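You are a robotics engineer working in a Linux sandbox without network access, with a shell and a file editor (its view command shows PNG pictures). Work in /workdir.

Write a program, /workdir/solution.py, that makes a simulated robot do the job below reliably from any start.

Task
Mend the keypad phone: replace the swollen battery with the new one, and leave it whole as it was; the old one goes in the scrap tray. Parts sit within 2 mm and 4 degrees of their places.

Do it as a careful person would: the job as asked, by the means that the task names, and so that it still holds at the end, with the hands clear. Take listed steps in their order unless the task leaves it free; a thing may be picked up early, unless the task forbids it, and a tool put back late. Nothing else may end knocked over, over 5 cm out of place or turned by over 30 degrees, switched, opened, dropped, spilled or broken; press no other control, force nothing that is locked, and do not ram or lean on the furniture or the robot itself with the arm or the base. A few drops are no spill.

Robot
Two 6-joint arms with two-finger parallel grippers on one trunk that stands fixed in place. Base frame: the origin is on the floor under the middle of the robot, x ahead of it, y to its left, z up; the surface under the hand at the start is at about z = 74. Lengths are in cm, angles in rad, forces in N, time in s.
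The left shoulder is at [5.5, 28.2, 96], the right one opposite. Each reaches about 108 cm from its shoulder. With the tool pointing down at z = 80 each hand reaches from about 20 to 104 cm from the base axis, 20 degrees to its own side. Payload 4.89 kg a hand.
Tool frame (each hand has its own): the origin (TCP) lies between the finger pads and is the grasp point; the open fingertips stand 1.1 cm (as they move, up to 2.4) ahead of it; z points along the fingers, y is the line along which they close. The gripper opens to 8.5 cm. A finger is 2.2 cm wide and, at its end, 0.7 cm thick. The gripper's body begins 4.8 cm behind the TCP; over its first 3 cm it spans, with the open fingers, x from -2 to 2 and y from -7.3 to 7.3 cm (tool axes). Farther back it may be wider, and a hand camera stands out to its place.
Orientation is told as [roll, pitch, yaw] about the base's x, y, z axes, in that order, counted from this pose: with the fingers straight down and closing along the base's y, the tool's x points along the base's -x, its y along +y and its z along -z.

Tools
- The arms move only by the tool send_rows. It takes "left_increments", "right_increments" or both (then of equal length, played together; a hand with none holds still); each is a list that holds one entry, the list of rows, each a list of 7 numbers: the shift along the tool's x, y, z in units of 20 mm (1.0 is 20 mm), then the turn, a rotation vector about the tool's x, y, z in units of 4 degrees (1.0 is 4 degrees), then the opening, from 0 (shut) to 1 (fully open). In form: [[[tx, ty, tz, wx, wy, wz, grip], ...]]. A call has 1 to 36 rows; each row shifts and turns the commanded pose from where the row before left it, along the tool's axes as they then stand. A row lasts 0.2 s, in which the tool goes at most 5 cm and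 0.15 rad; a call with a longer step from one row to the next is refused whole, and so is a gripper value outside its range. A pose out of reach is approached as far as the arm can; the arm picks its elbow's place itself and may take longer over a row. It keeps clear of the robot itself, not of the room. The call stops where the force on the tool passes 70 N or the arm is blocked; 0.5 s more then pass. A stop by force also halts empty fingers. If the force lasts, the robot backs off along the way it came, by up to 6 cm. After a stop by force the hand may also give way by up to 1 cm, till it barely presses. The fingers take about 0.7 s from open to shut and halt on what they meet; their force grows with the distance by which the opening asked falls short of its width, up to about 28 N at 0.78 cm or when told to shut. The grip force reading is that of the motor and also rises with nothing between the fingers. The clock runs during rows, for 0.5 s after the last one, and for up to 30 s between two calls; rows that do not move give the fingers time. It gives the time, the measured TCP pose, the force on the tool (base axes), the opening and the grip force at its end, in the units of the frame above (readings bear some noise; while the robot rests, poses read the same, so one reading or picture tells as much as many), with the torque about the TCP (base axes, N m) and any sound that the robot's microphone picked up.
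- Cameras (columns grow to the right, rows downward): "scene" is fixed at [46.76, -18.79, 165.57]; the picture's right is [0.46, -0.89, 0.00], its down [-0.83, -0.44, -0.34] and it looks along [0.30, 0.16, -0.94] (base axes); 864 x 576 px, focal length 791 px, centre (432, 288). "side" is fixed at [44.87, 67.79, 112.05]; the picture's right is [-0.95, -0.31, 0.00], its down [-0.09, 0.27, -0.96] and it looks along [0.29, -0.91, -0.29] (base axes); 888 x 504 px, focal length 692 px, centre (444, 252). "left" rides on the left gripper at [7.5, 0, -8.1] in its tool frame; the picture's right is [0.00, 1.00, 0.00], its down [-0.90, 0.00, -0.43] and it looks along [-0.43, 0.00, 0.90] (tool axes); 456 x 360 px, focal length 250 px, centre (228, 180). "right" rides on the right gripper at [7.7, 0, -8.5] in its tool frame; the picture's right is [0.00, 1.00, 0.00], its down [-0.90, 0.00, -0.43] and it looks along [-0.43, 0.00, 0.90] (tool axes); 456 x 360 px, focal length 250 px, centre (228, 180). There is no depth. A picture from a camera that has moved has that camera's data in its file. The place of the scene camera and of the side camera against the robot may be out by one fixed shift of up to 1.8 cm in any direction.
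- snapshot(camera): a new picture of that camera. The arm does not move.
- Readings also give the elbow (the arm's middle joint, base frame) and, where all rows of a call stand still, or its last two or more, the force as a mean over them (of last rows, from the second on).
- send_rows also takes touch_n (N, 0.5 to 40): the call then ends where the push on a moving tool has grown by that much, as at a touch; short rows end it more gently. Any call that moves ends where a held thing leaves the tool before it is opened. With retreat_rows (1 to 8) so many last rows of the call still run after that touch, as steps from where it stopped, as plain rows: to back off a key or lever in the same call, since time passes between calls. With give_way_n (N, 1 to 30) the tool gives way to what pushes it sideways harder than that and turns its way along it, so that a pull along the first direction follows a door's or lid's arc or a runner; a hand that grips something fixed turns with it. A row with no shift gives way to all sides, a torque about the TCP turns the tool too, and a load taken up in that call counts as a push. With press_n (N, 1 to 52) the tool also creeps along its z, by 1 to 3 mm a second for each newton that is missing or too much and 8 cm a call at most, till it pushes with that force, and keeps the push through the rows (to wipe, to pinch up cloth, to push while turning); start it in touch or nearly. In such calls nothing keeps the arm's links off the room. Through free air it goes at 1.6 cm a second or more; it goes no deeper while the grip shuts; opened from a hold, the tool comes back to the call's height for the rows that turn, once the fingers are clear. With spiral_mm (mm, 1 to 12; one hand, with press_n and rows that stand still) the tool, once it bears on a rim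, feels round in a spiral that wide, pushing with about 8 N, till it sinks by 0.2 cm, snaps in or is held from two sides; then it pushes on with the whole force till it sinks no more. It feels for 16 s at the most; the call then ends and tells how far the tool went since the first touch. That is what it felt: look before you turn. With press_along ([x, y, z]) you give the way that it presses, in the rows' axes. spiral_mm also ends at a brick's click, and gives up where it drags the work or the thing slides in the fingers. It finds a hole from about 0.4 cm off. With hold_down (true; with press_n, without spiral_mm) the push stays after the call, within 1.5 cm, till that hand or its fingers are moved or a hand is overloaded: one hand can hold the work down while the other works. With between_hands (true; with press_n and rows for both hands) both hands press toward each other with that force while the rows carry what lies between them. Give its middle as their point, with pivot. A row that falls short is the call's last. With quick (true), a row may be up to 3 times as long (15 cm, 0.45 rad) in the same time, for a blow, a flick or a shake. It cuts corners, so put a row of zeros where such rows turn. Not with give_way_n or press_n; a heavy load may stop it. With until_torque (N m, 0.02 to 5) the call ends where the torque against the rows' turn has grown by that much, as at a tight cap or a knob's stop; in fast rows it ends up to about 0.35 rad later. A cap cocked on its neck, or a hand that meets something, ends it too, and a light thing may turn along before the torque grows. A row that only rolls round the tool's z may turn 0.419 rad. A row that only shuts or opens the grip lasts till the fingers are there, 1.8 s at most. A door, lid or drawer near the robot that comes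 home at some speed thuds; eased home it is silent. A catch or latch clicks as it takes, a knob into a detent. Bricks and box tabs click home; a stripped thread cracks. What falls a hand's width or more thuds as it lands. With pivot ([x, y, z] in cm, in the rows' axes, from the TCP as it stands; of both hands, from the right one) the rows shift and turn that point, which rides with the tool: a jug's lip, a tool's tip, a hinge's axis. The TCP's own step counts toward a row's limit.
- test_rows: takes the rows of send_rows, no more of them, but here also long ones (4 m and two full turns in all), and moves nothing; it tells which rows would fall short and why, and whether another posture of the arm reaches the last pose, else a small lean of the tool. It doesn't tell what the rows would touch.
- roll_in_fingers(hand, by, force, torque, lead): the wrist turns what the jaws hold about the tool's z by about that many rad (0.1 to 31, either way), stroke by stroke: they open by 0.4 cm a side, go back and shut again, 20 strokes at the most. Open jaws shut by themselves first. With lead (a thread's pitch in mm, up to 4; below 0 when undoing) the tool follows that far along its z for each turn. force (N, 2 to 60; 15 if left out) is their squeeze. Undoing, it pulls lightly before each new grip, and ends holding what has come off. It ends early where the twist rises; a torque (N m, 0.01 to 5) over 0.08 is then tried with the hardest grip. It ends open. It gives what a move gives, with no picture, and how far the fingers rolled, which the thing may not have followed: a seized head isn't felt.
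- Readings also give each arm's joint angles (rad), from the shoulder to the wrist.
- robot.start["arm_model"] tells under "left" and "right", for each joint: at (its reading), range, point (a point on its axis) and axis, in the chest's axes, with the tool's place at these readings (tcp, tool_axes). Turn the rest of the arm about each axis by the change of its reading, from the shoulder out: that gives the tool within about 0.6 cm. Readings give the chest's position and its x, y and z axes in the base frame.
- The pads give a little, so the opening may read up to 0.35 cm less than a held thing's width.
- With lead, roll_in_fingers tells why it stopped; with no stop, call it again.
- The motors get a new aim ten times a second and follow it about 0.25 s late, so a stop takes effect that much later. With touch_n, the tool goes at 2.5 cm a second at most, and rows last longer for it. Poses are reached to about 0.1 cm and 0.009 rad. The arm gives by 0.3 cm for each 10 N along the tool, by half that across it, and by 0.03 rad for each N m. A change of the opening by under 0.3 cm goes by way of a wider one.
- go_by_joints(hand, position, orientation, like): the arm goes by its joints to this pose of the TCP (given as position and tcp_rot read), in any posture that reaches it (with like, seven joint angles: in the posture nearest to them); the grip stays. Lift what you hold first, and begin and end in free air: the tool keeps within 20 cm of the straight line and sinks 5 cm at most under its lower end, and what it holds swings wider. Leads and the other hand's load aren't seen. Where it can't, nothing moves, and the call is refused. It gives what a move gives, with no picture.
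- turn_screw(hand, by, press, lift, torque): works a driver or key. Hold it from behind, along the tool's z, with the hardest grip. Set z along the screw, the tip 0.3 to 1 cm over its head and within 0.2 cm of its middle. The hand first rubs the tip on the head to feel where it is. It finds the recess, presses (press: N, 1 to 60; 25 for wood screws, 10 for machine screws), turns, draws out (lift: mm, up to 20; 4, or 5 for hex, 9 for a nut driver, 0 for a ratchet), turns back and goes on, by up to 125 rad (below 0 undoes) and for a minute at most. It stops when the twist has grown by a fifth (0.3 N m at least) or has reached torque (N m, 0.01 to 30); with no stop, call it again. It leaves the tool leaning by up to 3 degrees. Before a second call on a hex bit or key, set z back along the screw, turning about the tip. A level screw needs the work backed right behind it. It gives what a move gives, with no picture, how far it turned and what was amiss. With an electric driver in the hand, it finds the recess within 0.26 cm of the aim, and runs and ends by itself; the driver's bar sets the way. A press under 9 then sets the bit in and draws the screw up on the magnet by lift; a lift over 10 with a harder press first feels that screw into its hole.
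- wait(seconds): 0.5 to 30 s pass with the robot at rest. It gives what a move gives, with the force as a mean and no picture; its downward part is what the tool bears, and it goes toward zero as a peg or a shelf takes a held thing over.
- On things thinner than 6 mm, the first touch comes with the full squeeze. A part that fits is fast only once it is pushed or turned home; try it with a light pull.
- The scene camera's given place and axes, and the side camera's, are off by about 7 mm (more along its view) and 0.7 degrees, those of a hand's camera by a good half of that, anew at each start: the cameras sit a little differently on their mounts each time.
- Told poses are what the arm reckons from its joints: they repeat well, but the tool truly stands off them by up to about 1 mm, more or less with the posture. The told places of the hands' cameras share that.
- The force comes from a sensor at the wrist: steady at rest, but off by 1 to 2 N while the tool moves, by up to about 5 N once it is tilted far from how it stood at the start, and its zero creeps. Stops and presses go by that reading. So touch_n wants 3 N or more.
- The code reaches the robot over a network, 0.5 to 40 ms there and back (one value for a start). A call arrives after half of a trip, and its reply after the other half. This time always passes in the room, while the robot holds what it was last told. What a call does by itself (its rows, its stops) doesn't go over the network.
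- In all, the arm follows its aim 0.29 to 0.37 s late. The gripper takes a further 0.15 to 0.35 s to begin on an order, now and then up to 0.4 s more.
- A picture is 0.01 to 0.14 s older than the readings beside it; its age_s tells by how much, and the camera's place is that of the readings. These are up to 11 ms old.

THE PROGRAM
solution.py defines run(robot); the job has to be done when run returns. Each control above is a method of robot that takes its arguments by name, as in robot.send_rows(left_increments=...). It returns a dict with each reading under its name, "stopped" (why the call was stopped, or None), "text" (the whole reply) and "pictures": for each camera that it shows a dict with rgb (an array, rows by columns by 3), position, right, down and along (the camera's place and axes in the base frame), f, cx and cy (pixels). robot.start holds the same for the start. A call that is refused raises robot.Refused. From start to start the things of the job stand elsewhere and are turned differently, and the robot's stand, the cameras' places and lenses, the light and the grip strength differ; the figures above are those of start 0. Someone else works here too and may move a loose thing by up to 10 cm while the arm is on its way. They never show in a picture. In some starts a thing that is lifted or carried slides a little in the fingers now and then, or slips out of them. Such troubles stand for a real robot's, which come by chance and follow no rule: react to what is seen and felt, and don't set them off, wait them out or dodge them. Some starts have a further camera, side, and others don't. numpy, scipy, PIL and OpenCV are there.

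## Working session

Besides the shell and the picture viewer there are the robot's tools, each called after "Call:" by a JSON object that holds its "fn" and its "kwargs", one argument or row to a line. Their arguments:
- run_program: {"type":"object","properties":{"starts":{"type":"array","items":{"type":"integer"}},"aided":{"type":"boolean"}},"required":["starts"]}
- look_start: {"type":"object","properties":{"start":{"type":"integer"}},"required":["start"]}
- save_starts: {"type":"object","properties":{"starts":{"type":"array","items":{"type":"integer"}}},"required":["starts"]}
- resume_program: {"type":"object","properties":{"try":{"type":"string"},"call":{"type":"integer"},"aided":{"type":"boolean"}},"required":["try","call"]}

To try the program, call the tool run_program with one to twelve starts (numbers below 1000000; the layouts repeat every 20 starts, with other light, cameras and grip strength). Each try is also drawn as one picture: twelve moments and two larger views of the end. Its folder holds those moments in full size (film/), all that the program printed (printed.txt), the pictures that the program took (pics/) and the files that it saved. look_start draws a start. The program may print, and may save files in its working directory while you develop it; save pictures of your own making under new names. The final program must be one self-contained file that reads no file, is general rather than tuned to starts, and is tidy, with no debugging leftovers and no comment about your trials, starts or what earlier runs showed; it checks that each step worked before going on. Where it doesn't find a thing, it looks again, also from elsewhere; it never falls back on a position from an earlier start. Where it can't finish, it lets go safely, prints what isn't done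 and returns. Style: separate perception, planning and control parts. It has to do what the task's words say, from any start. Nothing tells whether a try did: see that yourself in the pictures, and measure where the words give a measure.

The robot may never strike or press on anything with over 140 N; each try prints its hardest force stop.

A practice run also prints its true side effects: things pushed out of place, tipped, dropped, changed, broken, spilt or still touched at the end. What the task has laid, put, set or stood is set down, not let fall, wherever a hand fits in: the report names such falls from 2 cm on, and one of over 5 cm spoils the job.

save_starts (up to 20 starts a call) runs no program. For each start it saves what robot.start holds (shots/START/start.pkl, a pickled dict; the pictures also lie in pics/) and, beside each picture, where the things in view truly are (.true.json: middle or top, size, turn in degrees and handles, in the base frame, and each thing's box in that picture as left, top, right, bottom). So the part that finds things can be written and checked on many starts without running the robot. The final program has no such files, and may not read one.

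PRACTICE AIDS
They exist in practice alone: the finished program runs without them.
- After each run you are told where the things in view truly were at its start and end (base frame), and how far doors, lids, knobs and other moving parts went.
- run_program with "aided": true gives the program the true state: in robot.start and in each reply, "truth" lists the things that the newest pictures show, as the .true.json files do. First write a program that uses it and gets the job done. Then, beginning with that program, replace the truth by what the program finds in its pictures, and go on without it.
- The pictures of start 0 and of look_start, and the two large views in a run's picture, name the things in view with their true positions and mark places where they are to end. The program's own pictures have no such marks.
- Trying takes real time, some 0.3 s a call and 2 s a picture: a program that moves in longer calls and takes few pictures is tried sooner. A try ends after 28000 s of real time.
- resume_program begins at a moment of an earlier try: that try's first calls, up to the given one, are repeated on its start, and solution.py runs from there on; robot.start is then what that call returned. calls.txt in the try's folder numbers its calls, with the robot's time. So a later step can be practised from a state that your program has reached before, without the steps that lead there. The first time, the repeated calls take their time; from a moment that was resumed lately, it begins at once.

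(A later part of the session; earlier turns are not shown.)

```bash
cd /workdir && cat src/d_planning.py src/e_control.py
```

```text
# ======================================================================================
# Planning
# ======================================================================================

# How a thing is taken: the hand's heading against the thing's length, the openings to come
# with and to shut to, the height of the fingertips over its underside, the widths that mean
# "held", and how far off its middle the fingers may sit.
Grip = namedtuple('Grip', 'heading opening shut_to tip_height widths leeway')

COVER_GRIP = Grip(math.pi, 7.0, 0.0, 0.25, (5.1, 5.7), 2.5)
BATTERY_BY_SIDES = Grip(math.pi, 5.0, 0.0, 0.14, (3.3, 3.9), 2.2)
BATTERY_BY_ENDS = Grip(-math.pi / 2, 6.6, 0.0, 0.1, (5.3, 5.9), 1.4)
# Fingers that shut fully on the soft seal can get caught in it.
SEAL_GRIP = Grip(math.pi, 5.5, 3.0, 0.12, (2.5, 4.5), 0.0)
# Held this lightly by its ends, the seal leaves the battery behind.
LIGHT_SEAL_GRIP = Grip(-math.pi / 2, 7.5, 6.16, -0.9, (6.0, 6.5), 0.0)

# The grips for each part, the usual one first.
GRIPS = {COVER.name: [COVER_GRIP], SEAL.name: [SEAL_GRIP],
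         NEW_BATTERY.name: [BATTERY_BY_SIDES, BATTERY_BY_ENDS],
         OLD_BATTERY.name: [BATTERY_BY_ENDS, BATTERY_BY_SIDES]}

# A grip, the width at which the fingers will stop, and the hand's pose then.
Grasp = namedtuple('Grasp', 'grip width hand')

# How wide the seal is in the fingers, without and with the battery in it.
EMPTY_SEAL_WIDTH, FILLED_SEAL_WIDTH = 3.1, 3.8

IN_PHONE = Frame.level(z=BAY_FLOOR)
ACROSS_PHONE = Frame.level(z=BAY_FLOOR + BAY_RIM, yaw=-math.pi / 2)
ACROSS_COVER = Frame.level(z=COVER_SIZE[2], yaw=-math.pi / 2)

LOOK_HEIGHT = 7.0
CARRY_HEIGHT = 2.9
HELPER_LEAN = 0.5
PRESS_OPENING = 5.3
SHUT_OPENING = 0.3

# For each arm: the upright axis that it swings about, the heading in the middle of its
# wrist's range, and where its hand waits.
ARM_AXIS = {'left': np.array([6.0, 42.0]), 'right': np.array([6.0, -42.0])}
MIDDLE_HEADING = {'left': -0.45, 'right': 0.45}
WAITING_PLACE = {'left': (45.0, 52.0, 102.0), 'right': (50.0, -42.0, 102.0)}


def hand_pose(position, heading):
    """The hand with its fingers down; its camera looks along the heading."""
    return Frame(position, turn(heading * UP) @ FINGERS_DOWN)


def heading_of(hand):
    return wrap(hand.yaw + math.pi)


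def overreach(side, positions):
    """How far places lie beyond the reach of a hand whose fingers point down."""
    limit = np.interp(positions[..., 2], [81.0, 106.0], [90.0, 83.0])
    return np.linalg.norm(positions[..., :2] - ARM_AXIS[side], axis=-1) - limit


def within_reach(side, pose):
    inward = np.append(ARM_AXIS[side] - pose.position[:2], 0.0)
    return pose.shifted(max(0.0, overreach(side, pose.position)) * inward / np.linalg.norm(inward))


def grasps_on(thing, pose, heading, width=None):
    """The ways to take a thing, the usual one first, for a hand that has this heading."""
    def turning(hand):
        return abs(wrap(heading_of(hand) - heading)) + 0.2 * abs(heading_of(hand))

    grasps = []
    for share in (0.0, 0.5, -0.5, 1.0, -1.0):
        for grip in GRIPS[thing.name]:
            shut = width or np.mean(grip.widths)
            height = (grip.tip_height + fingertip_reach(shut)) * UP
            hand = min((pose @ hand_pose(height, grip.heading + half) for half in (0.0, math.pi)), key=turning)
            grasps.append(Grasp(grip, shut, hand @ Frame.level(share * grip.leeway)))
    return grasps


def viewpoint(thing, pose, table):
    """From here the hand camera sees the thing as it will be grasped."""
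    heading = pose.yaw + GRIPS.get(thing.name, [COVER_GRIP])[0].heading
    if thing is OLD_BATTERY or thing is TRAY:
        heading = MIDDLE_HEADING['right'] + wrap(heading - MIDDLE_HEADING['right'], math.pi)
    return hand_pose([*pose.position[:2], table + LOOK_HEIGHT], heading)


def calibration_viewpoints(phone, table):
    """Poses that see the phone from several sides, heights and offsets."""
    toward_robot = -phone.axes[:, 1] * np.sign(phone.axes[0, 1])
    middle, heading = phone.at_height(table).position, phone.yaw + math.pi
    return [hand_pose(middle + 10 * UP + 7 * toward_robot - 3 * phone.axes[:, 0], heading),
            hand_pose(middle + 11 * UP - 2 * phone.axes[:, 0], heading - 2.3),
            hand_pose(middle + 8 * UP - phone.axes[:, 0], heading - 1.3)]


def search_viewpoints(mat, around):
    """Wider and wider views: first around the last known place, then all over the mat."""
    z = TABLE_HEIGHT + 20
    low, high = mat.low + [12, 8, 0], mat.high - [6, 8, 0]
    if around is not None:
        for ahead, heading in ((3.0, 0.0), (11.0, 0.0), (0.0, 1.3)):
            x, y, _ = np.clip(around.position + [ahead, 0, 0], low, high)
            yield hand_pose([x, y, z], heading)
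    for heading in (0.0, 0.9):
        for x in np.linspace(low[0], high[0], 3):
            for y in (0.8 * high[1] + 0.2 * low[1], 0.2 * high[1] + 0.8 * low[1]):
                yield hand_pose([x, y, z], heading)


def low_search_viewpoints(mat, around, heading, z):
    """Views around the last known place for a hand that has to stay low over the mat."""
    for ahead, aside in ((10, 0), (10, -7), (3, -8), (-4, -6), (-4, 6), (3, 8), (10, 7)):
        place = around.position + turn(heading * UP) @ [ahead, aside, 0.0]
        x, y, _ = np.clip(place, mat.low + [-3, 0, 0], mat.high - [5, 3, 0])
        yield hand_pose([x, y, z], heading)


def outside_by(thing, pose, points):
    """How far the points lie outside of the thing's outline; negative inside."""
    corners = body_corners(thing)[:, :2]
    local = pose.inverse()(points)[..., :2]
    return np.maximum(corners.min(axis=0) - local, local - corners.max(axis=0)).max(axis=-1)


def underside(thing, pose):
    length, width, _ = thing.size
    return pose(grid(np.linspace(*span(length), 7), np.linspace(*span(width), 5), [0.0]))


def gap_between(thing, pose, other, other_pose):
    return outside_by(thing, pose, underside(other, other_pose)).min()


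def fingertips(grasp):
    """Points that outline the ends of both fingers as they come down, still open."""
    inner, outer = grasp.grip.opening / 2, grasp.grip.opening / 2 + 0.8
    ys = (-outer, -inner, inner, outer)
    return grasp.hand(grid(np.linspace(-1.1, 1.1, 5), ys, [fingertip_reach(grasp.width)]))


def room_around(points, pose, obstacles):
    """How far points near a part at this pose stay from the obstacles that rise above them.

    What the part lies on is no obstacle, but the tray's wall is one from within, too.
    """
    gaps = [10.0]
    for obstacle, place in obstacles:
        outside = outside_by(obstacle, place, points[points[:, 2] < place.z + obstacle.size[2] - 0.2])
        if outside_by(obstacle, place, pose.position) > 0:
            gaps.extend(outside)
        elif obstacle is TRAY:
            gaps.extend(-outside - 0.8)
    return min(gaps)


def slide_for_room(part, pose, grasp, obstacles, toward):
    """A short slide that makes room for a grasp and pushes the part into nothing."""
    body, fingers = underside(part, pose), fingertips(grasp)
    least = min(0.0, room_around(body, pose, obstacles)) - 0.15

    def merit(shift):
        is_jammed = any(room_around(body + share * shift, pose, obstacles) < least
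                        for share in (0.3, 0.6, 1.0))
        return (min(room_around(fingers + shift, pose, obstacles), 1.2) - 10 * is_jammed
                - 0.1 * np.linalg.norm(shift) - 0.03 * pose.shifted(shift).distance(toward))

    return max((turn(angle * UP) @ [length, 0.0, 0.0] for length in (1.5, 2.5, 3.5)
                for angle in np.arange(0.0, 2 * math.pi, math.pi / 8)), key=merit)


def parking_place(thing, mat, phone, obstacles, sides):
    """A free place near the phone, in reach of these arms, for a thing and the fingers around it."""
    free = mat.free.copy()
    for obstacle, pose in obstacles:
        free &= outside_by(obstacle, pose, Mat.CELLS) > 0.5
    room = cv2.distanceTransform(np.uint8(free), cv2.DIST_L2, 5) * Mat.CELL
    footprint = grid(np.linspace(*span(thing.size[0] + 1.6), 9), np.linspace(*span(thing.size[1] + 3.8), 7), [0.0])
    places = mat.points(1.0)
    places = places[np.all([overreach(side, places) < -3.0 for side in sides], axis=0)]
    options = []
    for askew in np.radians([0, 25, -25, 50, -50]):
        yaw = phone.yaw + askew
        points = places[:, None] + footprint @ turn(yaw * UP).T
        cells = np.round((points - Mat.CELLS[0, 0]) / Mat.CELL).astype(int)
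        clearance = room[np.clip(cells[..., 0], 0, len(room) - 1),
                         np.clip(cells[..., 1], 0, room.shape[1] - 1)].min(axis=1)
        merit = (np.minimum(clearance, 2.0) - 0.8 * abs(askew)
                 - 0.05 * np.linalg.norm(places - phone.position, axis=1) - 10 * (clearance == 0))
        best = np.argmax(merit)
        options.append((merit[best], Frame.level(*places[best, :2], phone.z, yaw)))
    return max(options, key=lambda option: option[0])[1]


def hold_down_pose(phone, mat):
    """The helper's fingertips on the phone's head, the hand leaning away from the cover.

    It swings aside where it would reach the leaflet that stands behind the mat.
    """
    head = phone([np.mean(HEAD_X) + 0.25, 0.0, PHONE_TOP])
    outward = wrap(phone.yaw + math.pi)
    for swing in np.radians([0, 10, 20, 30, 40]):
        lean = outward + swing
        camera_x = head[0] + 14.3 * math.cos(lean) + 3.0 * abs(math.sin(lean))
        if camera_x < mat.high[0] + 3.0 and lean > 0.85:
            break
    axes = turn((lean - math.pi) * UP) @ turn([0.0, -HELPER_LEAN, 0.0]) @ FINGERS_DOWN
    head = head - 0.4 * swing * phone.axes[:, 0]
    return Frame(head - fingertip_reach(0.0) * axes[:, 2] + 1.1 * math.sin(HELPER_LEAN) * UP, axes)


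def press_pose(top, tray):
    """One fingertip on this pose, the other beside the phone: on the robot's side if it can."""
    across = top.axes[:, 1] * -np.sign(top.axes[0, 1])
    half = PRESS_OPENING / 2 + 0.35
    if tray is not None and outside_by(TRAY, tray, top.position + 2 * half * across) < 1.8:
        across = -across
    position = top.position + half * across + fingertip_reach(PRESS_OPENING) * UP
    return hand_pose(position, top.yaw + math.pi)


def lies_askew(pose):
    """Whether a thing was measured in free space, not lying level on a known support."""
    return pose.tilt > 0.001


def lies_across(seal, phone):
    """Whether both ends of the seal stand out over the phone's sides."""
    offset = (phone @ ACROSS_PHONE).inverse() @ seal
    return (abs(offset.position[0]) < 0.4 and abs(offset.position[1]) < 2.0
            and abs(wrap(offset.yaw, math.pi)) < 0.15 and seal.tilt < 0.1)


def sits_in(pose, place, slack):
    return (pose.distance(place) < slack and abs(wrap(pose.yaw - place.yaw)) < 0.3 * slack
            and abs(pose.z - place.z) < 0.5 and pose.tilt < 0.1)


# ======================================================================================
# Control
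# ======================================================================================

# Lengths of a row, which lasts 0.2 s.
FAST, STEADY, SLOW, CREEP = 4.0, 2.0, 0.4, 0.1
TURN_PER_ROW = 0.14
TOUCH = 3.5
STIFFNESS = 24.0


class Setback(Exception):
    """Something did not go as planned; the step has to look afresh."""


class Arm:
    """One arm, moved to absolute poses by rows of increments."""

    def __init__(self, robot, side):
        self.robot, self.side = robot, side
        self.listen()
        self.read(robot.start)
        self.aim = self.pose
        self.opening = FULLY_OPEN
        self.mount_error = np.zeros(6)

    def listen(self):
        """From now on, gather the sounds that come up while this arm moves."""
        self.heard = ''

    def read(self, reply):
        rotation = Rotation.from_euler('xyz', reply[self.side + '_tcp_rot']).as_matrix()
        self.pose = Frame(reply[self.side + '_position'], rotation @ FINGERS_DOWN)
        self.width = reply[self.side + '_grip_width']
        self.is_squeezing = reply[self.side + '_grip_force'] > 0.8
        self.heard += ' '.join(line for line in reply['text'].splitlines() if 'heard' in line)

    def rows(self, start, end, step):
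        """Rows along a straight line. The wrist turns the way that its range allows."""
        headings = [wrap(heading_of(pose) - MIDDLE_HEADING[self.side]) for pose in (start, end)]
        if abs(headings[1] - headings[0]) > 2.5:
            half_turn = turn((headings[1] - headings[0]) / 2 * UP)
            middle = Frame((start.position + end.position) / 2, half_turn @ start.axes)
            return self.rows(start, middle, step) + self.rows(middle, end, step)
        shift, rotation = end.position - start.position, turn_vector(start.axes.T @ end.axes)
        count = max(1, math.ceil(np.linalg.norm(shift) / step - 0.01),
                    math.ceil(np.linalg.norm(rotation) / TURN_PER_ROW))
        return [[*(shift @ start.axes @ turn(rotation * k / count) / count / 2.0),
                 *(rotation / count / math.radians(4.0))] for k in range(count)]

    def send(self, rows, **options):
        """Play rows; True if they ran to their end."""
        rows = [[*map(float, row), min(1.0, self.opening / FULLY_OPEN)] for row in rows]
        for first in range(0, len(rows), 36):
            increments = {self.side + '_increments': [rows[first:first + 36]]}
            reply = self.robot.send_rows(**increments, **options)
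            self.read(reply)
            if reply['stopped']:
                self.aim = self.pose
                return False
        return True

    def move(self, *legs, opening=None, rest=0, **options):
        """Go through legs of (pose, row length); False if the move was stopped on the way."""
        if opening is not None:
            self.opening = opening
        rows = []
        for target, step in legs:
            rows += self.rows(self.aim, target, step)
            self.aim = target
        if not self.send(rows + [[0.0] * 6] * rest, **options):
            return False
        miss = self.aim.inverse() @ self.pose
        if np.linalg.norm(miss.position) > 1.0 or np.linalg.norm(turn_vector(miss.axes)) > 0.1:
            self.aim = self.pose
            raise Setback(f'the {self.side} arm fell short of a pose')
        self.aim = self.aim @ Frame(0.4 * miss.position, turn(0.4 * turn_vector(miss.axes)))
        return True

    def travel(self, target, opening=None):
        """Go to a pose through free air, rising first if the hand is low."""
        legs = [(target, FAST)]
        safe = min(target.z, TABLE_HEIGHT + LOOK_HEIGHT - 0.5)
        if self.aim.z < safe - 0.3:
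            legs.insert(0, (self.aim.at_height(safe), STEADY))
        if not self.move(*legs, opening=opening, rest=1):
            raise Setback(f'the {self.side} arm was stopped on its way')

    def stand_aside(self):
        self.travel(hand_pose(WAITING_PLACE[self.side], 0.0))

    @property
    def is_aside(self):
        return np.linalg.norm(self.aim.position - WAITING_PLACE[self.side]) < 1.0

    def set_opening(self, opening):
        self.opening = opening
        self.send([[0.0] * 6])

    def feel_down(self, target, overshoot, approach=0.5, opening=None):
        """Come down on a pose gently. Gives the height over it of the touch, or None."""
        legs = [(target.shifted(-overshoot * UP), CREEP)]
        if self.aim.z > target.z + approach + 0.1:
            legs.insert(0, (target.shifted(approach * UP), SLOW))
        if self.move(*legs, opening=opening, touch_n=TOUCH):
            return None
        return self.pose.z - target.z

    def bear_down(self, force):
        """Aim below a touch, so that the springy arm keeps up a push."""
        start, self.aim = self.aim, self.aim.shifted(-force / STIFFNESS * UP)
        self.send(self.rows(start, self.aim, 2 * CREEP))

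    def back_off(self, distance, opening):
        """Draw the hand back along its fingers, out of any push that it keeps up."""
        self.opening = opening
        self.send(self.rows(self.aim, self.aim @ Frame.level(z=-distance), STEADY) + [[0.0] * 6])
        self.aim = self.pose
```

```bash
cd /workdir && sed -n 1,330p src/f_job.py
```

```text
# ======================================================================================
# The job
# ======================================================================================

ROUNDS = 16


class Unfinished(Exception):
    """The job cannot go on."""


# A load, its pose in the hand, and whether it was taken level and in the usual way.
Held = namedtuple('Held', 'thing in_hand grip is_square')


class Workbench:
    """The two hands, the hand camera and what is known of the things on the mat."""

    def __init__(self, robot):
        self.robot = robot
        self.hand, self.helper = Arm(robot, 'right'), Arm(robot, 'left')
        self.table = TABLE_HEIGHT
        self.mat = None
        self.poses = {}
        self.held = None
        self.view = None
        self.missed = []

    # ---- Looking ---------------------------------------------------------------------

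    def balanced(self, view):
        colour = None if self.mat is None else self.mat.colour_in(view)
        if colour is not None:
            view.balance(colour)
        return view

    def look(self):
        """A picture of the hand camera. What the hand holds is measured, then masked."""
        side = self.hand.side
        view = View(self.robot.snapshot(camera=side)['pictures'][side], self.hand.mount_error)
        for hull in finger_hulls(self.hand.width):
            view.block(self.hand.pose(hull))
        self.view = self.balanced(view)
        if self.held:
            thing, in_hand = self.held.thing, self.held.in_hand
            if thing is SEAL:
                thing = seal_of_width(self.hand.width)
            pose = None if thing is OLD_BATTERY else find_held(thing, view, self.hand.pose @ in_hand)
            if pose is not None:
                in_hand = self.hand.pose.inverse() @ pose
                self.held = self.held._replace(in_hand=in_hand)
            view.block((self.hand.pose @ in_hand)(body_corners(thing, 0.3)))
        return view

    def see(self, thing, view, anywhere=True):
        """Find a thing in a picture and remember where it is; None if it does not show."""
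        guess = self.poses.get(thing.name) or Frame.level(z=self.supports(thing, Frame.level())[0])
        pose = find(thing, view, guess, lambda place: self.supports(thing, place),
                    self.mat if anywhere else None)
        if pose is not None:
            self.poses[thing.name] = pose
        return pose

    def mask(self, thing):
        """Keep a thing that lies on another out of that one's measurement."""
        self.view.block(self.poses[thing.name](body_corners(thing, 0.15)))

    def search(self, thing):
        """Look around for a thing; a load is kept low for that, or else set down first."""
        around = self.poses.get(thing.name)
        if self.held:
            heading = heading_of(self.hand.aim)
            for pose in low_search_viewpoints(self.mat, around, heading, self.carry_height()):
                self.go(pose)
                if self.see(thing, self.look()) is not None:
                    return
            self.let_go()
            self.search(thing)
            raise Setback(f'the {thing.name} had to be searched for')
        for pose in search_viewpoints(self.mat, around):
            self.go(pose)
            if self.see(thing, self.look()) is not None:
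                return
        raise Unfinished(f'the {thing.name} is nowhere to be seen')

    def inspect(self, thing, viewpoint_for=None):
        """Look at a thing from close by, following it if it is not where it was.

        If it keeps failing to show, as under glare, the hand steps a little aside.
        """
        if thing.name not in self.poses:
            self.search(thing)
        steps_aside = [(0.0, 0.0), (0.0, 0.0), (2.5, 1.5), (-2.5, -1.5), (0.0, 0.0)]
        for _ in range(4):
            guess = self.poses[thing.name]
            hand = viewpoint_for(guess) if viewpoint_for else viewpoint(thing, guess, self.table)
            self.go(hand @ Frame.level(*steps_aside[0]))
            pose = self.see(thing, self.look())
            if pose is None:
                steps_aside.pop(0)
                self.search(thing)
            elif pose.distance(guess) < 1.2 and abs(wrap(pose.yaw - guess.yaw)) < 0.2:
                return pose
        raise Setback(f'the {thing.name} could not be measured')

    def supports(self, thing, place):
        """The heights at which a thing at this place may lie, the likeliest first."""
        heights = []
        if thing is NEW_BATTERY and PEDESTAL.name not in self.poses:
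            heights.append(self.table + PEDESTAL_HEIGHT)
        for base, height in ((COVER, COVER_SIZE[2]), (OPEN_PHONE, BAY_FLOOR), (TRAY, TRAY_FLOOR),
                             (PEDESTAL, PEDESTAL_HEIGHT)):
            known = self.poses.get(base.name)
            if thing.name in LOOSE_PARTS and base is not thing and known is not None:
                if outside_by(base, known, place.position) < 0:
                    is_askew = place.distance(known) > 0.6 or abs(wrap(place.yaw - known.yaw, math.pi)) > 0.2
                    heights.append(known.z + height + BAY_RIM * (base is OPEN_PHONE and is_askew))
        return heights + [self.table]

    # ---- Handling --------------------------------------------------------------------

    def go(self, pose):
        """Move the hand as near as it reaches: open if it is empty, else minding its load."""
        pose = within_reach(self.hand.side, pose)
        if not self.held:
            self.hand.travel(pose, FULLY_OPEN)
            return
        legs = [(pose, STEADY)]
        clear = self.carry_height()
        if self.hand.aim.z < clear - 0.2:
            legs.insert(0, (self.hand.aim.at_height(clear), 1.0))
        self.check_hold(self.hand.move(*legs, rest=1))

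    def carry_height(self):
        """The TCP's height at which the load just clears everything on the mat."""
        lowest = (self.hand.aim @ self.held.in_hand)(body_corners(self.held.thing))[:, 2].min()
        return self.table + CARRY_HEIGHT + self.hand.aim.z - lowest

    def grips(self, grip):
        return self.hand.is_squeezing and grip.widths[0] < self.hand.width < grip.widths[1]

    def check_hold(self, arrived=True):
        thing, in_hand, grip, _ = self.held
        if not arrived:
            self.hand.set_opening(grip.shut_to)
        if not self.grips(grip):
            self.held = None
            self.poses[thing.name] = (self.hand.pose @ in_hand).levelled(self.table + 0.5)
            raise Setback(f'the {thing.name} slipped from the fingers')
        if not arrived:
            raise Setback(f'the hand was stopped while it carried the {thing.name}')

    def known(self, *things):
        return [(thing, self.poses[thing.name]) for thing in things if thing.name in self.poses]

    def free_place(self, part, others=(NEW_BATTERY, TRAY)):
        obstacles = self.known(*(thing for thing in (OPEN_PHONE, *others) if thing is not part))
        phone = self.poses[OPEN_PHONE.name].levelled(self.table)
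        return parking_place(part, self.mat, phone, obstacles, {'right', self.hand.side})

    def obstacles(self):
        phone = self.poses[OPEN_PHONE.name]
        return [(PHONE_BAY, phone), (PHONE_HEAD, phone @ Frame.level(np.mean(HEAD_X))),
                *self.known(TRAY, PEDESTAL, COVER, SEAL, NEW_BATTERY)]

    def choose(self, part, grasps):
        """The first grasp that has room and has not just failed; with none, slide the part."""
        pose = self.poses[part.name]
        for grasp in grasps:
            has_failed = any(grasp.hand.distance(hand) < 0.8 and abs(wrap(grasp.hand.yaw - hand.yaw, math.pi)) < 0.3
                             for hand in self.missed)
            if not has_failed and room_around(fingertips(grasp), pose, self.obstacles()) > 0.1:
                return grasp
        self.missed.clear()
        self.mask(part)
        for thing in (OPEN_PHONE, TRAY):
            self.see(thing, self.view)
        self.slide(part, slide_for_room(part, pose, grasps[0], self.obstacles(), self.free_place(part)))
        raise Setback(f'the fingers had no room around the {part.name}')

    def slide(self, part, shift):
        """Draw a part over the mat under the shut fingertips."""
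        pose = self.poses[part.name]
        top = hand_pose(pose(part.size[2] * UP) + fingertip_reach(0.0) * UP, heading_of(self.hand.aim))
        self.hand.travel(top.at_height(self.table + LOOK_HEIGHT), SHUT_OPENING)
        if self.hand.feel_down(top, 1.0, 1.0) is not None:
            self.hand.bear_down(5.0)
            self.hand.move((self.hand.aim.shifted(shift), SLOW), touch_n=10.0)
            self.poses[part.name] = pose.shifted(0.8 * shift)

    def grasps(self, part, width=None):
        return grasps_on(part, self.poses[part.name], heading_of(self.hand.aim), width)

    def take(self, part, width=None):
        """Take a part that has just been inspected, in whatever way there is room for."""
        grasps = self.grasps(part, width)
        grasp = self.choose(part, grasps)
        self.shut_on(part, grasp, grasp is grasps[0])
        if part is NEW_BATTERY:
            pose = self.poses[part.name]
            self.poses.setdefault(PEDESTAL.name, pose.levelled(pose.z - PEDESTAL_HEIGHT))

    def shut_on(self, part, grasp, is_usual=True):
        """Carry out a grasp. The height of a part that lies askew is less sure, so the fingers
        then go deeper."""
        pose, (grip, width, target) = self.poses[part.name], grasp
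        deepest = target @ Frame.level(z=0.6 * lies_askew(pose))
        above = target @ Frame.level(z=target.z - self.hand.aim.z)
        if not self.hand.move((above, SLOW), (deepest, SLOW), opening=grip.opening, touch_n=TOUCH):
            if self.hand.pose.z > target.z + 0.3:
                self.missed.append(target)
                raise Setback(f'a finger met something beside the {part.name}')
            growth = fingertip_reach(width) - fingertip_reach(grip.opening)
            self.hand.move((self.hand.aim.shifted((growth + 0.05) * UP), SLOW))
        self.hand.set_opening(grip.shut_to)
        if not self.grips(grip):
            self.missed.append(target)
            raise Setback(f'the fingers did not shut on the {part.name}')
        self.missed.clear()
        offset = (self.hand.pose.inverse() @ pose).position * [1, 0, 1]
        in_hand = Frame(offset, target.axes.T @ pose.axes)
        self.held = Held(part, in_hand, grip, is_usual and not lies_askew(pose))

    def holds_empty_seal(self):
        return self.held.thing is SEAL and self.hand.width < (EMPTY_SEAL_WIDTH + FILLED_SEAL_WIDTH) / 2

    def over(self, place):
        """The hand's pose that brings the load to this place."""
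        return place @ self.held.in_hand.inverse()

    def peek(self, thing, place_on, reach):
        """With the load in hand, look past it at the thing that it is to go on."""
        def viewpoint_for(pose):
            hand = self.over(place_on(pose))
            heading = heading_of(hand)
            ahead = reach * np.array([math.cos(heading), math.sin(heading), 0.0])
            return hand_pose(hand.position + ahead, heading).at_height(self.carry_height())
        return self.inspect(thing, viewpoint_for)

    def lower(self, place, approach=0.5):
        """Lower the load onto a place; gives the height over it at which it came to rest."""
        target = self.over(place)
        self.go(target.at_height(max(self.carry_height(), target.z + approach)))
        height = self.hand.feel_down(target, 0.5, approach)
        self.check_hold()
        return -0.5 if height is None else height

    def release(self):
        """Open the fingers; a squashed seal needs them wide apart to spring free."""
        thing, in_hand, grip, _ = self.held
        pose = self.hand.pose @ in_hand
        self.poses[thing.name] = pose.levelled(self.supports(thing, pose)[0])
        self.hand.set_opening(FULLY_OPEN if self.holds_empty_seal() else grip.opening)
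        self.held = None
        self.hand.move((self.hand.aim.at_height(self.table + LOOK_HEIGHT), STEADY))

    def send_helper_aside(self):
        if not self.helper.is_aside:
            self.helper.back_off(10.0, 1.0)
            self.helper.stand_aside()

    def swap_hands(self):
        self.let_go()
        self.hand.stand_aside()
        self.hand, self.helper = self.helper, self.hand

    def let_go(self):
        """Set down whatever is held where it is, and lift both hands off the work."""
        if self.held:
            self.hand.feel_down(self.hand.aim.at_height(self.table + 2.0), 0.0)
            self.release()
        elif self.hand.aim.z < self.table + LOOK_HEIGHT - 0.5:
            if self.hand.is_squeezing and self.hand.width > 1.0:
                self.hand.set_opening(min(FULLY_OPEN, self.hand.width + 2.5))
            self.hand.move((self.hand.aim.at_height(self.table + LOOK_HEIGHT), STEADY))
        self.send_helper_aside()


class Repair(Workbench):
    """The steps of the repair. Each looks first, and returns True once it sees its work done."""

    def __init__(self, robot):
        super().__init__(robot)
        self.fast = {COVER.name, SEAL.name}
        self.seal_is_empty = False

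    def steps(self):
        return [('finding the things on the mat', self.survey),
                ('calibrating the hand camera', self.calibrate),
                ('taking the back cover off', self.take_cover_off),
                ('loosening the seal', self.loosen_seal),
                ('taking the seal off the old battery', self.free_old_battery),
                ('putting the old battery in the scrap tray', self.scrap_old_battery),
                ('fitting the new battery', lambda: self.fit(NEW_BATTERY)),
                ('fitting the seal', lambda: self.fit(SEAL)),
                ('fitting the back cover', lambda: self.fit(COVER))]

    def survey(self):
        """Find the mat with the scene camera, map it from above and feel its height."""
        self.helper.stand_aside()
        self.mat = Mat.find(View(self.robot.snapshot(camera='scene')['pictures']['scene']))
        if self.mat is None:
            self.go(hand_pose([58.0, 0.0, 108.0], 0.0))
        else:
            middle = (self.mat.low + self.mat.high) / 2
            self.go(hand_pose([self.mat.low[0] + 11.0, middle[1], 106.0], 0.0))
        view = self.look()
        mapped = Mat.find(view)
        if mapped is not None and (self.mat is None or mapped.free.sum() > 0.8 * self.mat.free.sum()):
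            self.mat = mapped
        if self.mat is None:
            raise Setback('the mat does not show')
        for thing in (CLOSED_PHONE, NEW_BATTERY, TRAY):
            self.see(thing, self.balanced(view))
        if CLOSED_PHONE.name not in self.poses:
            self.search(CLOSED_PHONE)
        spot = self.free_place(COVER)
        target = hand_pose(spot.position + fingertip_reach(5.0) * UP, spot.yaw + math.pi)
        self.hand.travel(target.at_height(self.table + LOOK_HEIGHT), 5.0)
        height = self.hand.feel_down(target, 1.0)
        if height is not None and abs(height) < 0.6:
            self.table += height
            self.poses = {name: pose.shifted(height * UP) for name, pose in self.poses.items()}
        return True

    def calibrate(self, model=CLOSED_PHONE):
        """Work out how the camera sits on the hand from several views of the phone."""
        phone = self.inspect(model).levelled(self.table)
        views = [self.view]
        for pose in calibration_viewpoints(phone, self.table):
```

```bash
cd /workdir && sed -n 330,600p src/f_job.py; cat dev/trace.py dev/inject.py dev/lg.sh
```

```text
        for pose in calibration_viewpoints(phone, self.table):
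            self.go(pose)
            views.append(self.look())
        error = fit_mount_error(model, views, phone)
        if error is None:
            raise Setback('the views of the phone do not agree')
        self.hand.mount_error = error
        return True

    def lay_out(self, part):
        """Lay the held part flat on a free place near the phone."""
        self.lower(self.free_place(part, (COVER, SEAL, NEW_BATTERY, TRAY)))
        self.release()

    def fetch(self, part):
        """Have the left hand bring a part that lies beyond the reach of the right one."""
        self.swap_hands()
        try:
            if not self.hand.mount_error.any():
                self.calibrate(OPEN_PHONE)
            self.inspect(part)
            self.pick(part)
            self.lay_out(part)
        finally:
            self.swap_hands()

    def take_cover_off(self):
        if COVER.name in self.fast:
            self.poses[COVER.name] = self.inspect(CLOSED_PHONE) @ IN_PHONE
        else:
            cover = self.inspect(COVER)
            if cover.distance(self.free_place(COVER)) < 1.5 and abs(cover.z - self.table) < 0.3 and cover.tilt < 0.05:
                return True
        self.pick(COVER)
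        self.poses.setdefault(SEAL.name, self.poses[OPEN_PHONE.name] @ IN_PHONE)
        place = self.free_place(COVER)
        if self.lower(place) > 0.4:
            self.mat.free &= outside_by(COVER, place, Mat.CELLS) > 0
        self.release()
        return False

    def pick(self, part):
        """Take a part that has just been inspected, wherever it lies."""
        if part is COVER and sits_in(self.poses[part.name], self.poses[OPEN_PHONE.name] @ IN_PHONE, 0.5):
            self.pull_out(COVER, [(1.5, 0.15)])
            self.send_helper_aside()
        else:
            self.take(part, EMPTY_SEAL_WIDTH if part is SEAL else None)

    def pull_out(self, part, pull):
        """Hold the phone down by its head, and pull a part out of its clips.

        The pull is a list of heights to go through, each with its row length.
        """
        model = CLOSED_PHONE if part is COVER else OPEN_PHONE
        phone = self.poses[model.name]
        width = FILLED_SEAL_WIDTH if part is SEAL else None
        self.choose(part, self.grasps(part, width)[:1])
        self.go(viewpoint(part, phone @ Frame.level(1.0), self.table))
        hold = hold_down_pose(phone, self.mat)
        self.helper.travel(hold @ Frame.level(z=-10.0), SHUT_OPENING)
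        self.helper.move((hold.shifted(0.7 * UP), STEADY))
        now = self.see(model, self.look(), anywhere=False)
        if now is None or now.distance(phone) > 0.3:
            raise Setback('the phone has been moved')
        if self.helper.feel_down(hold, 0.7, 0.7) is None:
            raise Setback("the left hand missed the phone's head")
        self.helper.bear_down(21.5)
        self.poses[part.name] = now.levelled(self.table) @ IN_PHONE
        self.hand.listen()
        try:
            self.shut_on(part, self.grasps(part, width)[0])
            legs = [(self.hand.aim.shifted(rise * UP), step) for rise, step in pull]
            self.check_hold(self.hand.move(*legs))
        finally:
            if 'pop' in self.hand.heard:
                self.fast.discard(part.name)
        if part.name in self.fast:
            raise Setback(f'the {part.name} did not come out of its clips')

    def inspect_seal(self, *others):
        """Inspect the seal and some other things, in one picture if they all show there."""
        self.inspect(SEAL)
        unseen = [thing for thing in others if self.see(thing, self.view) is None]
        if unseen:
            for thing in (*unseen, SEAL):
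                self.inspect(thing)
        return [self.poses[thing.name] for thing in (SEAL, *others)]

    def loosen_seal(self):
        """Pull the seal out of its clips and leave it lying there."""
        if SEAL.name in self.fast:
            self.inspect_seal(OPEN_PHONE)
            self.pull_out(SEAL, [(0.8, 0.2), (0.1, SLOW)])
            self.release()
            self.send_helper_aside()
        return True

    def free_old_battery(self):
        """Get the seal off the old battery, which comes along with it in any firm grip."""
        if OLD_BATTERY.name in self.poses and self.old_battery_is_bare():
            return True
        seal, phone, cover = self.inspect_seal(OPEN_PHONE, COVER)
        self.poses[OLD_BATTERY.name] = seal
        if lies_across(seal, phone) and not self.seal_is_empty:
            self.lift_seal_off(seal, phone, cover)
            return False
        if sits_in(seal, phone @ IN_PHONE, 0.5):
            self.poses[SEAL.name] = along_sight(SEAL, self.view, seal, phone.z + BAY_FLOOR + BAY_RIM / 2)
        self.take(SEAL, FILLED_SEAL_WIDTH)
        self.seal_is_empty = self.holds_empty_seal()
        if self.seal_is_empty:
            self.lower(cover @ ACROSS_COVER)
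        else:
            del self.poses[OLD_BATTERY.name]
            self.lay_seal_across(phone)
        self.release()
        return False

    def old_battery_is_bare(self):
        if self.seal_is_empty:
            self.inspect(OLD_BATTERY)
        else:
            self.go(viewpoint(OLD_BATTERY, self.poses[OLD_BATTERY.name], self.table))
            if self.see(OLD_BATTERY, self.look()) is None:
                return False
        seal = self.see(SEAL, self.view)
        return seal is None or gap_between(SEAL, seal, OLD_BATTERY, self.poses[OLD_BATTERY.name]) > 1.3

    def lay_seal_across(self, phone):
        """The filled seal creeps out of the fingers as it hangs, so it goes low and briefly."""
        start, target = self.hand.aim, self.over(phone @ ACROSS_PHONE)
        if start.distance(target) < 3.0:
            legs = [(start.at_height(max(start.z + 0.1, target.z) + 0.55), SLOW)]
        else:
            clear = self.carry_height()
            legs = [(start.at_height(clear), 1.0), (target.at_height(clear), 3.0)]
        self.check_hold(self.hand.move(*legs, (target.shifted(0.35 * UP), 1.0), (target, SLOW), rest=1))

    def lift_seal_off(self, seal, phone, cover):
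        """Take the seal so lightly by its ends that the battery stays, and lay it on the cover.

        The fingers reach down past the phone's sides, so that it cannot slip off their tips.
        """
        grip = LIGHT_SEAL_GRIP
        reach = fingertip_reach(grip.shut_to)
        start = phone @ hand_pose([phone.inverse()(seal.position)[0], 0.0, ACROSS_PHONE.z], math.pi)
        end = cover @ hand_pose(ACROSS_COVER.position, math.pi)
        start, end = (pose.shifted((reach + grip.tip_height) * UP) for pose in (start, end))
        self.choose(SEAL, [Grasp(grip, grip.shut_to, start)])
        self.hand.travel(start.at_height(self.table + LOOK_HEIGHT), grip.opening)
        if not self.hand.move((start, SLOW), touch_n=TOUCH):
            self.missed.append(start)
            raise Setback('a finger met something beside the phone')
        self.hand.set_opening(grip.shut_to)
        clear = self.table + TRAY_SIZE[2] + 0.2 + reach
        self.hand.move((start.at_height(clear), 1.2), (end.at_height(clear), FAST), (end.shifted(1.1 * UP), STEADY))
        self.hand.feel_down(self.hand.aim.at_height(end.z), 0.0, 0.2)
        self.hand.set_opening(grip.opening)
        self.poses[SEAL.name] = self.hand.aim.at_height(end.z) @ start.inverse() @ seal
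        self.hand.move((self.hand.aim.at_height(self.table + LOOK_HEIGHT), STEADY))

    def scrap_old_battery(self):
        battery = self.inspect(OLD_BATTERY)
        if battery.z < self.table + 0.8:
            self.mask(OLD_BATTERY)
            tray = self.see(TRAY, self.view)
            if tray and outside_by(TRAY, tray, battery(body_corners(OLD_BATTERY))).max() < 0:
                return True
        self.take(OLD_BATTERY)

        def in_tray(tray):
            places = [tray @ Frame.level(z=TRAY_FLOOR, yaw=k * math.pi / 2) for k in range(4)]
            return min(places, key=lambda place: abs(heading_of(self.over(place))))

        self.lower(in_tray(self.peek(TRAY, in_tray, 2.0)))
        self.release()
        return False

    def fit(self, part):
        """Put a part into the phone, or make sure of it if it lies there."""
        pose = self.inspect(part)
        if self.lies_in_place(part):
            if part.name in self.fast:
                return True
            if self.press_home(part):
                self.fast.add(part.name)
                return False
            pose = self.inspect(part)
        self.fast.discard(part.name)
        if overreach('right', pose.position) > 0:
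            self.fetch(part)
            return False
        self.pick(part)
        if self.held.is_square:
            self.insert(part)
        else:
            self.lay_out(part)
        return False

    def lies_in_place(self, part):
        """Whether a part that has just been inspected lies where it belongs in the phone."""
        pose, is_fast = self.poses[part.name], part.name in self.fast
        if abs(pose.z - self.table - BAY_FLOOR) > 0.5 or pose.distance(self.poses[OPEN_PHONE.name]) > 11.0:
            return False
        model = CLOSED_PHONE if part is COVER else OPEN_PHONE
        if part is not COVER:
            self.mask(part)
        phone = self.see(model, self.view) or (self.inspect(model) if is_fast else None)
        slack = 0.2 if part is NEW_BATTERY else 0.8 if is_fast else 0.35
        return phone is not None and sits_in(pose, phone @ IN_PHONE, slack)

    def insert(self, part):
        """Lower the held part into the phone, trying around the aim if it lands on a rim."""
        for dx, dy in ((0, 0), (0, 0), (0.08, 0), (0, 0.08), (0, -0.08), (-0.08, 0)):
            phone = self.peek(OPEN_PHONE, lambda pose: pose @ IN_PHONE, 4.3)
            self.hand.listen()
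            height = self.lower(phone @ IN_PHONE @ Frame.level(dx, dy), 1.3 if part is COVER else 0.9)
            if part is SEAL:
                break
            if 'snap' in self.hand.heard or (part is NEW_BATTERY and -0.1 < height < 0.17):
                self.fast.add(part.name)
                break
        self.release()

    def press_home(self, part):
        """Press a part down with one fingertip; True if it snaps in or lies at its depth."""
        top = self.poses[OPEN_PHONE.name] @ IN_PHONE @ Frame.level(z=part.size[2])
        target = press_pose(top, self.poses.get(TRAY.name))
        self.hand.travel(target.at_height(self.table + LOOK_HEIGHT), PRESS_OPENING)
        self.hand.listen()
        height = self.hand.feel_down(target, 0.5, 0.6)
        home = 'snap' in self.hand.heard or (height is not None and height < 0.06)
        self.hand.move((self.hand.aim.at_height(self.table + LOOK_HEIGHT), 1.0))
        return home

    def pursue(self, step):
        for _ in range(ROUNDS):
            try:
                if step():
                    return
            except Setback as setback:
                print(f'Trying again: {setback}.')
                self.let_go()
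        raise Unfinished('it failed too often')

    def withdraw(self):
        self.let_go()
        self.hand.travel(self.hand.aim.at_height(max(self.hand.aim.z, self.table + 15.0)))
        self.hand.stand_aside()


def run(robot):
    repair = Repair(robot)
    steps = repair.steps()
    for number, (name, step) in enumerate(steps):
        try:
            repair.pursue(step)
        except (Unfinished, Setback, robot.Refused) as trouble:
            print(f'Stopped at {name}: {trouble}.')
            print('Not done: ' + '; '.join(name for name, _ in steps[number:]) + '.')
            break
    else:
        print('The phone has its new battery and is closed; the old one is in the scrap tray.')
    try:
        repair.withdraw()
    except (Setback, robot.Refused) as trouble:
        print(f'The hands could not be withdrawn all the way: {trouble}.')


# ---------------- development tracing (not part of the solution) ----------------
import pickle, time as _time, traceback
np.set_printoptions(precision=2, suppress=True, linewidth=200)
_print = print
def _log(*a):
    with open('log.txt', 'a') as f: _print(*a, file=f)
def print(*a): (_print(*a) if "again" not in str(a[0]) else 0); _log('##', *a)
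_NAMES = {'phone':'keypad phone','back cover':'yellow back cover','seal':'battery seal','new battery':'new battery','old battery':'swollen battery','scrap tray':'scrap tray'}
class _Proxy:
    def __init__(s, robot): s.r = robot; s.start = robot.start; s.Refused = robot.Refused; s.n = 0; s.truth = {}; s.clock = 0; s.last = robot.start
    def _t(s, r):
        t = r.get('truth')
        if isinstance(t, dict): t = t.get('things', t)
        if t: s.truth = {x['name']: x for x in t}
    def send_rows(s, **k):
        r = s.r.send_rows(**k); s.n += 1; s._t(r); s.last = r
        side = 'left' if 'left_increments' in k else 'right'
        extra = [e for e in r['text'].split('chest axes')[-1].split('\n')[1:] if 'truth' not in e]
        o = ','.join(x for x in k if 'incr' not in x)
        _log(f"   {s.n} [{r['clock']:.1f}] {side[0]} n={len(k[side+'_increments'][0])} {o} p={np.array(r[side+'_position'])} F={np.array(r[side+'_force'])} w={r[side+'_grip_width']} gf={r[side+'_grip_force']}", ' | '.join(e.replace("the force on the tool changed by as much as was asked; the commanded pose now lies on the row's line, as far along as the tool got",'TOUCH').replace('(right hand): ','').replace('(left hand): ','')[:200] for e in extra))
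        return r
    def snapshot(s, camera):
        r = s.r.snapshot(camera=camera); s.n += 1; s._t(r)
        _log(f'   {s.n} snap {camera}')
        J = _JOB[0]
        pickle.dump(dict(pic=r['pictures'][camera], truth=s.truth, hand=(J.hand.pose.position, J.hand.pose.axes), width=J.hand.width, mount=J.hand.mount_error, table=J.table,
                         held=J.held and (J.held.thing.name, J.held.in_hand.position, J.held.in_hand.axes), mat=J.mat and (J.mat.low, J.mat.high),
                         poses={k: (v.position, v.axes) for k, v in J.poses.items()}), open(f's{s.n:03d}.pkl', 'wb'))
        return r
_JOB = []
_find = find; _find_held = find_held
def _report(thing, p, what):
    t = _JOB[0].robot.truth.get(_NAMES[thing.name]); e = ''
    if p is not None:
        e = f'{p.position} yaw {math.degrees(p.yaw):.1f} tilt {math.degrees(p.tilt):.1f}'
        if t:
            T = Frame.level(*t['centre'][:2], t['foot_top_z'][0], math.radians(t['yaw'])) @ Frame.level(1.4*(thing.name == 'phone'))
            e += f"  ERR {T.inverse()(p.position)} {wrap(math.degrees(p.yaw-T.yaw), 90 if thing is TRAY else 360):+.1f} true tilt {t.get('tilt')}"
    elif t: e = f"None (true {t['centre']} {t['yaw']} t{t.get('tilt')})"
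    _log(f'      {what} {thing.name}: {e or None} q={_Q}')
    return p
def find(thing, *a):
    _Q.clear(); return _report(thing, _find(thing, *a), 'find')
def find_held(thing, view, guess):
    _Q.clear(); p = _find_held(thing, view, guess)
    return _report(thing, p, 'held' + ('' if p is None else str(guess.inverse()(p.position))))
_Q = []
_fit_edges = fit_edges
def fit_edges(*a):
    f = _fit_edges(*a); _Q.append(round(float(f.quality), 2)); return f
_fme = fit_mount_error
def fit_mount_error(*a):
    _Q.clear(); e = _fme(*a); _log('      CAL', _Q, e is not None and np.round(e*[1,1,1,57.3,57.3,57.3], 3)); return e
_init = Repair.__init__
def _new_init(self, robot):
    _JOB[:] = [self]; _init(self, robot)
Repair.__init__ = _new_init
def _logged(cls, name):
    f = getattr(cls, name)
    def g(self, *a, **k):
        _log(f'{name}', *[x.name for x in a if isinstance(x, Thing)])
        r = f(self, *a, **k)
        if name in ('lower', 'press_home', 'survey'): _log(f'   -> {name}', r, f'table {self.table:.2f}' if name == 'survey' else '')
        return r
    setattr(cls, name, g)
for _n in ('survey','calibrate','take_cover_off','pull_out','loosen_seal','free_old_battery','lift_seal_off','lay_seal_across','scrap_old_battery','fit','insert','press_home','take','slide','lower','search','let_go','fetch','lay_out'): _logged(Repair, _n)
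_run = run
def run(robot):
    try: _run(_Proxy(robot))
    except Exception: traceback.print_exc(); print(traceback.format_exc()); _log(traceback.format_exc())


# ---------------- slip injection (development only) ----------------
ROUNDS = 60
_BUDGET = dict(BUDGET)
_PATH = {}
_go = Workbench.go
_rng = []
def _inj_go(self, pose):
    if self.held and _BUDGET.get(self.held.thing.name, 0) > 0 and self.helper.is_aside and self.hand.side == 'right':
        thing = self.held.thing; name = thing.name
        if not _rng: _rng.append(np.random.default_rng(int(self.robot.start['pictures']['scene']['rgb'].sum()) + SEED))
        rng = _rng[0]
        if name not in _PATH and self.hand.aim.distance(pose) > 5: _PATH[name] = (self.hand.aim, pose)
        if name in _PATH and self.hand.aim.tilt < 0.02:
            _BUDGET[name] -= 1
            a, b = _PATH[name]; f = rng.uniform(0.05, 0.95)
            ha, hb = (wrap(heading_of(p) - MIDDLE_HEADING['right']) for p in (a, b))
            p = hand_pose(a.position + f*(b.position - a.position) + rng.normal(size=3)*0.5, ha + f*(hb - ha) + MIDDLE_HEADING['right'] + rng.normal()*0.15).at_height(self.carry_height())
            _go(self, p)
            _log(f'## INJECT {name} f={f:.2f}')
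            self.hand.set_opening(FULLY_OPEN if thing is SEAL else self.hand.width + 0.8)
            self.check_hold(False)
    _go(self, pose)
Workbench.go = _inj_go
#!/bin/bash
# compact view of a log: lg.sh run from_call to_call
awk -v a=$2 -v b=$3 '{ if ($1 ~ /^[0-9]+$/) n=$1; if (n>=a && n<=b) print }' /workdir/runs/$1/log.txt | grep -v "snap right" | sed -E 's/ +/ /g; s/stopped in row/stop/; s/true tilt/tt/; s/\[ /[/g; s/ \]/]/g' | cut -c1-175
```

```bash
cd /workdir && ls runs | tail -8; dev/lg.sh 066_start20 95 135
```

```text
063_start20
064_start20
064_start28
065_start20
066_start1
066_start12
066_start20
066_start29
 95 [172.5] r n=1 p=[76.24 -20.01 81.04] F=[-0.2 0.3 -0.3] w=0.0 gf=18.7 
scrap_old_battery
 96 [175.8] r n=13 p=[76.31 -19.91 81.02] F=[-0.1 0. -0.2] w=8.53 gf=0.0 
 find old battery: [75.86 -18.53 74.] yaw -167.8 tilt 0.0 ERR [-0.03 0.13 -0.] +0.2 tt 0 q=[1.0]
 98 [180.8] r n=21 p=[75.9 -18.56 80.98] F=[0. 0.1 -0.2] w=8.53 gf=0.2 
 find old battery: [75.83 -18.49 74.] yaw -168.3 tilt 0.0 ERR [-0.01 0.1 -0.] -0.3 tt 0 q=[1.0]
 find scrap tray: [77.55 -27.15 74.] yaw 0.0 tilt 0.0 ERR [0.15 0.05 -0.] +0.0 tt 0 q=[1.0]
take old battery
 100 [184.4] r n=14 touch_n p=[75.87 -18.45 76.01] F=[0. 0.3 0.1] w=6.64 gf=0.1 
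 101 [186.4] r n=1 p=[75.86 -18.46 76.04] F=[-0.3 0. 0.2] w=5.6 gf=22.7 
 102 [189.4] r n=12 p=[73.38 -13.92 78.93] F=[-0.3 0.1 -0.4] w=5.6 gf=22.5 
## INJECT old battery f=0.26
 103 [190.7] r n=1 p=[73.38 -13.92 78.94] F=[-0.1 -0.1 0.1] w=6.4 gf=0.1 
 104 [192.6] r n=1 p=[73.38 -13.92 78.94] F=[-0.1 0. 0.] w=0.0 gf=18.2 
## Trying again: the old battery slipped from the fingers.
let_go
 105 [193.7] r n=2 p=[73.37 -13.93 80.96] F=[0.1 0. -0.5] w=0.0 gf=18.2 
scrap_old_battery
 106 [195.4] r n=2 p=[73.38 -13.92 80.98] F=[-0.3 0.3 0.1] w=8.53 gf=0.1 
 find old battery: [73.76 -14.07 74.] yaw 131.7 tilt 0.0 ERR [-0.23 -0.02 -0.] +3.7 tt 14 q=[1.0]
 find scrap tray: [77.42 -27.45 74.] yaw -0.2 tilt 0.0 ERR [0.45 -0.08 -0.] -0.2 tt 0 q=[0.84, 0.84, 0.85, 0.9, 0.84]
take old battery
 108 [201.1] r n=24 touch_n p=[73.75 -14.05 76.47] F=[0. 0.3 0.2] w=5.04 gf=0.1 
 109 [203.3] r n=1 p=[73.75 -14.05 76.47] F=[0. 0.1 0.5] w=3.64 gf=22.7 
 110 [207.4] r n=17 p=[72.42 -12.55 79.34] F=[-0.3 0. 0.2] w=3.64 gf=22.9 
## INJECT old battery f=0.20
 111 [208.7] r n=1 p=[72.42 -12.55 79.34] F=[-0.1 0. 0.4] w=4.48 gf=0.1 
 112 [210.2] r n=1 p=[72.42 -12.55 79.34] F=[-0.1 -0.1 0.4] w=0.0 gf=18.8 
## Trying again: the old battery slipped from the fingers.
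let_go
 113 [211.0] r n=1 p=[72.4 -12.54 80.98] F=[0.1 0.3 -0.6] w=0.0 gf=18.0 
scrap_old_battery
 114 [214.3] r n=13 p=[72.4 -12.53 81.] F=[-0.3 0.2 0.1] w=8.53 gf=0.1 
 find old battery: [72.66 -13.3 75.18] yaw -114.5 tilt 25.7 ERR [0.06 -0.35 1.18] +0.5 tt 25 q=[0.0, 0.0, 0.0, 0.0, 0.0, 0.0, 0.0, 0.0, 0.0, 0.0, 1.0]
 116 [215.9] r n=3 p=[72.69 -13.29 81.02] F=[-0.2 0.5 0.1] w=8.48 gf=0.1 
 find old battery: [72.68 -13.37 75.18] yaw -114.6 tilt 25.2 ERR [0.11 -0.3 1.18] +0.4 tt 25 q=[0.0, 0.0, 0.0, 0.0, 0.0, 0.0, 0.0, 0.0, 0.0, 0.0, 1.0]
take old battery
 118 [220.6] r n=19 touch_n p=[73.27 -13.65 76.46] F=[-0.2 0.6 0.4] w=6.59 gf=0.0 
 119 [222.5] r n=1 p=[73.27 -13.66 76.47] F=[-0.6 0.6 -0.1] w=5.6 gf=22.8 
 120 [225.6] r n=12 p=[79.47 -27.46 78.99] F=[-0.1 0.3 -0.1] w=5.6 gf=22.1 
 find scrap tray: [77.54 -27.12 74.] yaw -0.1 tilt 0.0 ERR [0.12 0.04 -0.] -0.1 tt 0 q=[1.0]
lower
 122 [227.6] r n=6 p=[75.84 -20.13 78.69] F=[3.4 -3.4 6.6] w=5.6 gf=22.2 
## INJECT old battery f=0.59
 123 [229.3] r n=1 p=[75.82 -20.11 78.69] F=[0.3 0. -0.1] w=6.36 gf=0.0 
 124 [231.0] r n=1 p=[75.83 -20.11 78.69] F=[-0.1 0.1 0.1] w=0.0 gf=19.0 
## Trying again: the old battery slipped from the fingers.
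let_go
 125 [232.1] r n=2 p=[75.69 -20.06 80.85] F=[-0.2 0. 0.1] w=0.0 gf=18.3 
scrap_old_battery
 126 [233.8] r n=2 p=[75.77 -20.11 80.87] F=[-0.3 0.1 -0.4] w=8.53 gf=0.1 
 find old battery: [77.42 -20.37 74.] yaw -67.0 tilt 0.0 ERR [0.05 0.22 -0.4] -0.0 tt 0 q=[1.0]
 128 [235.0] r n=2 p=[77.39 -20.38 80.95] F=[-0.2 0.1 0.7] w=8.48 gf=0.1 
 find old battery: [77.38 -20.38 74.] yaw -66.9 tilt 0.0 ERR [0.05 0.17 -0.4] +0.1 tt 0 q=[1.0]
 find scrap tray: [76.34 -22.24 74.] yaw 16.3 tilt 0.0 ERR [0.15 0. -0.] +0.3 tt 0 q=[1.0]
fit new battery
 130 [238.1] r n=9 p=[75.12 8.7 80.89] F=[-0.1 0.1 -0.1] w=8.53 gf=0.0 
 find new battery: [75.08 8.41 75.3] yaw -95.0 tilt 0.0 ERR [0.08 0.09 -0.] +0.0 tt 0 q=[0.93, 0.93, 0.93, 0.93, 0.93]
take new battery
 132 [240.7] r n=9 touch_n p=[75.11 8.46 77.67] F=[-0.2 0.2 0.5] w=5.0 gf=0.1 
 133 [242.7] r n=1 p=[75.11 8.46 77.69] F=[-0.4 0.2 0.4] w=3.6 gf=22.6 
insert new battery
 134 [244.8] r n=7 p=[73.88 1.31 79.26] F=[-0.6 0.4 -0.5] w=3.6 gf=23.1 
## INJECT new battery f=0.49
 135 [246.0] r n=1 p=[73.88 1.31 79.26] F=[0.1 0.3 0.] w=4.4 gf=0.1 
```

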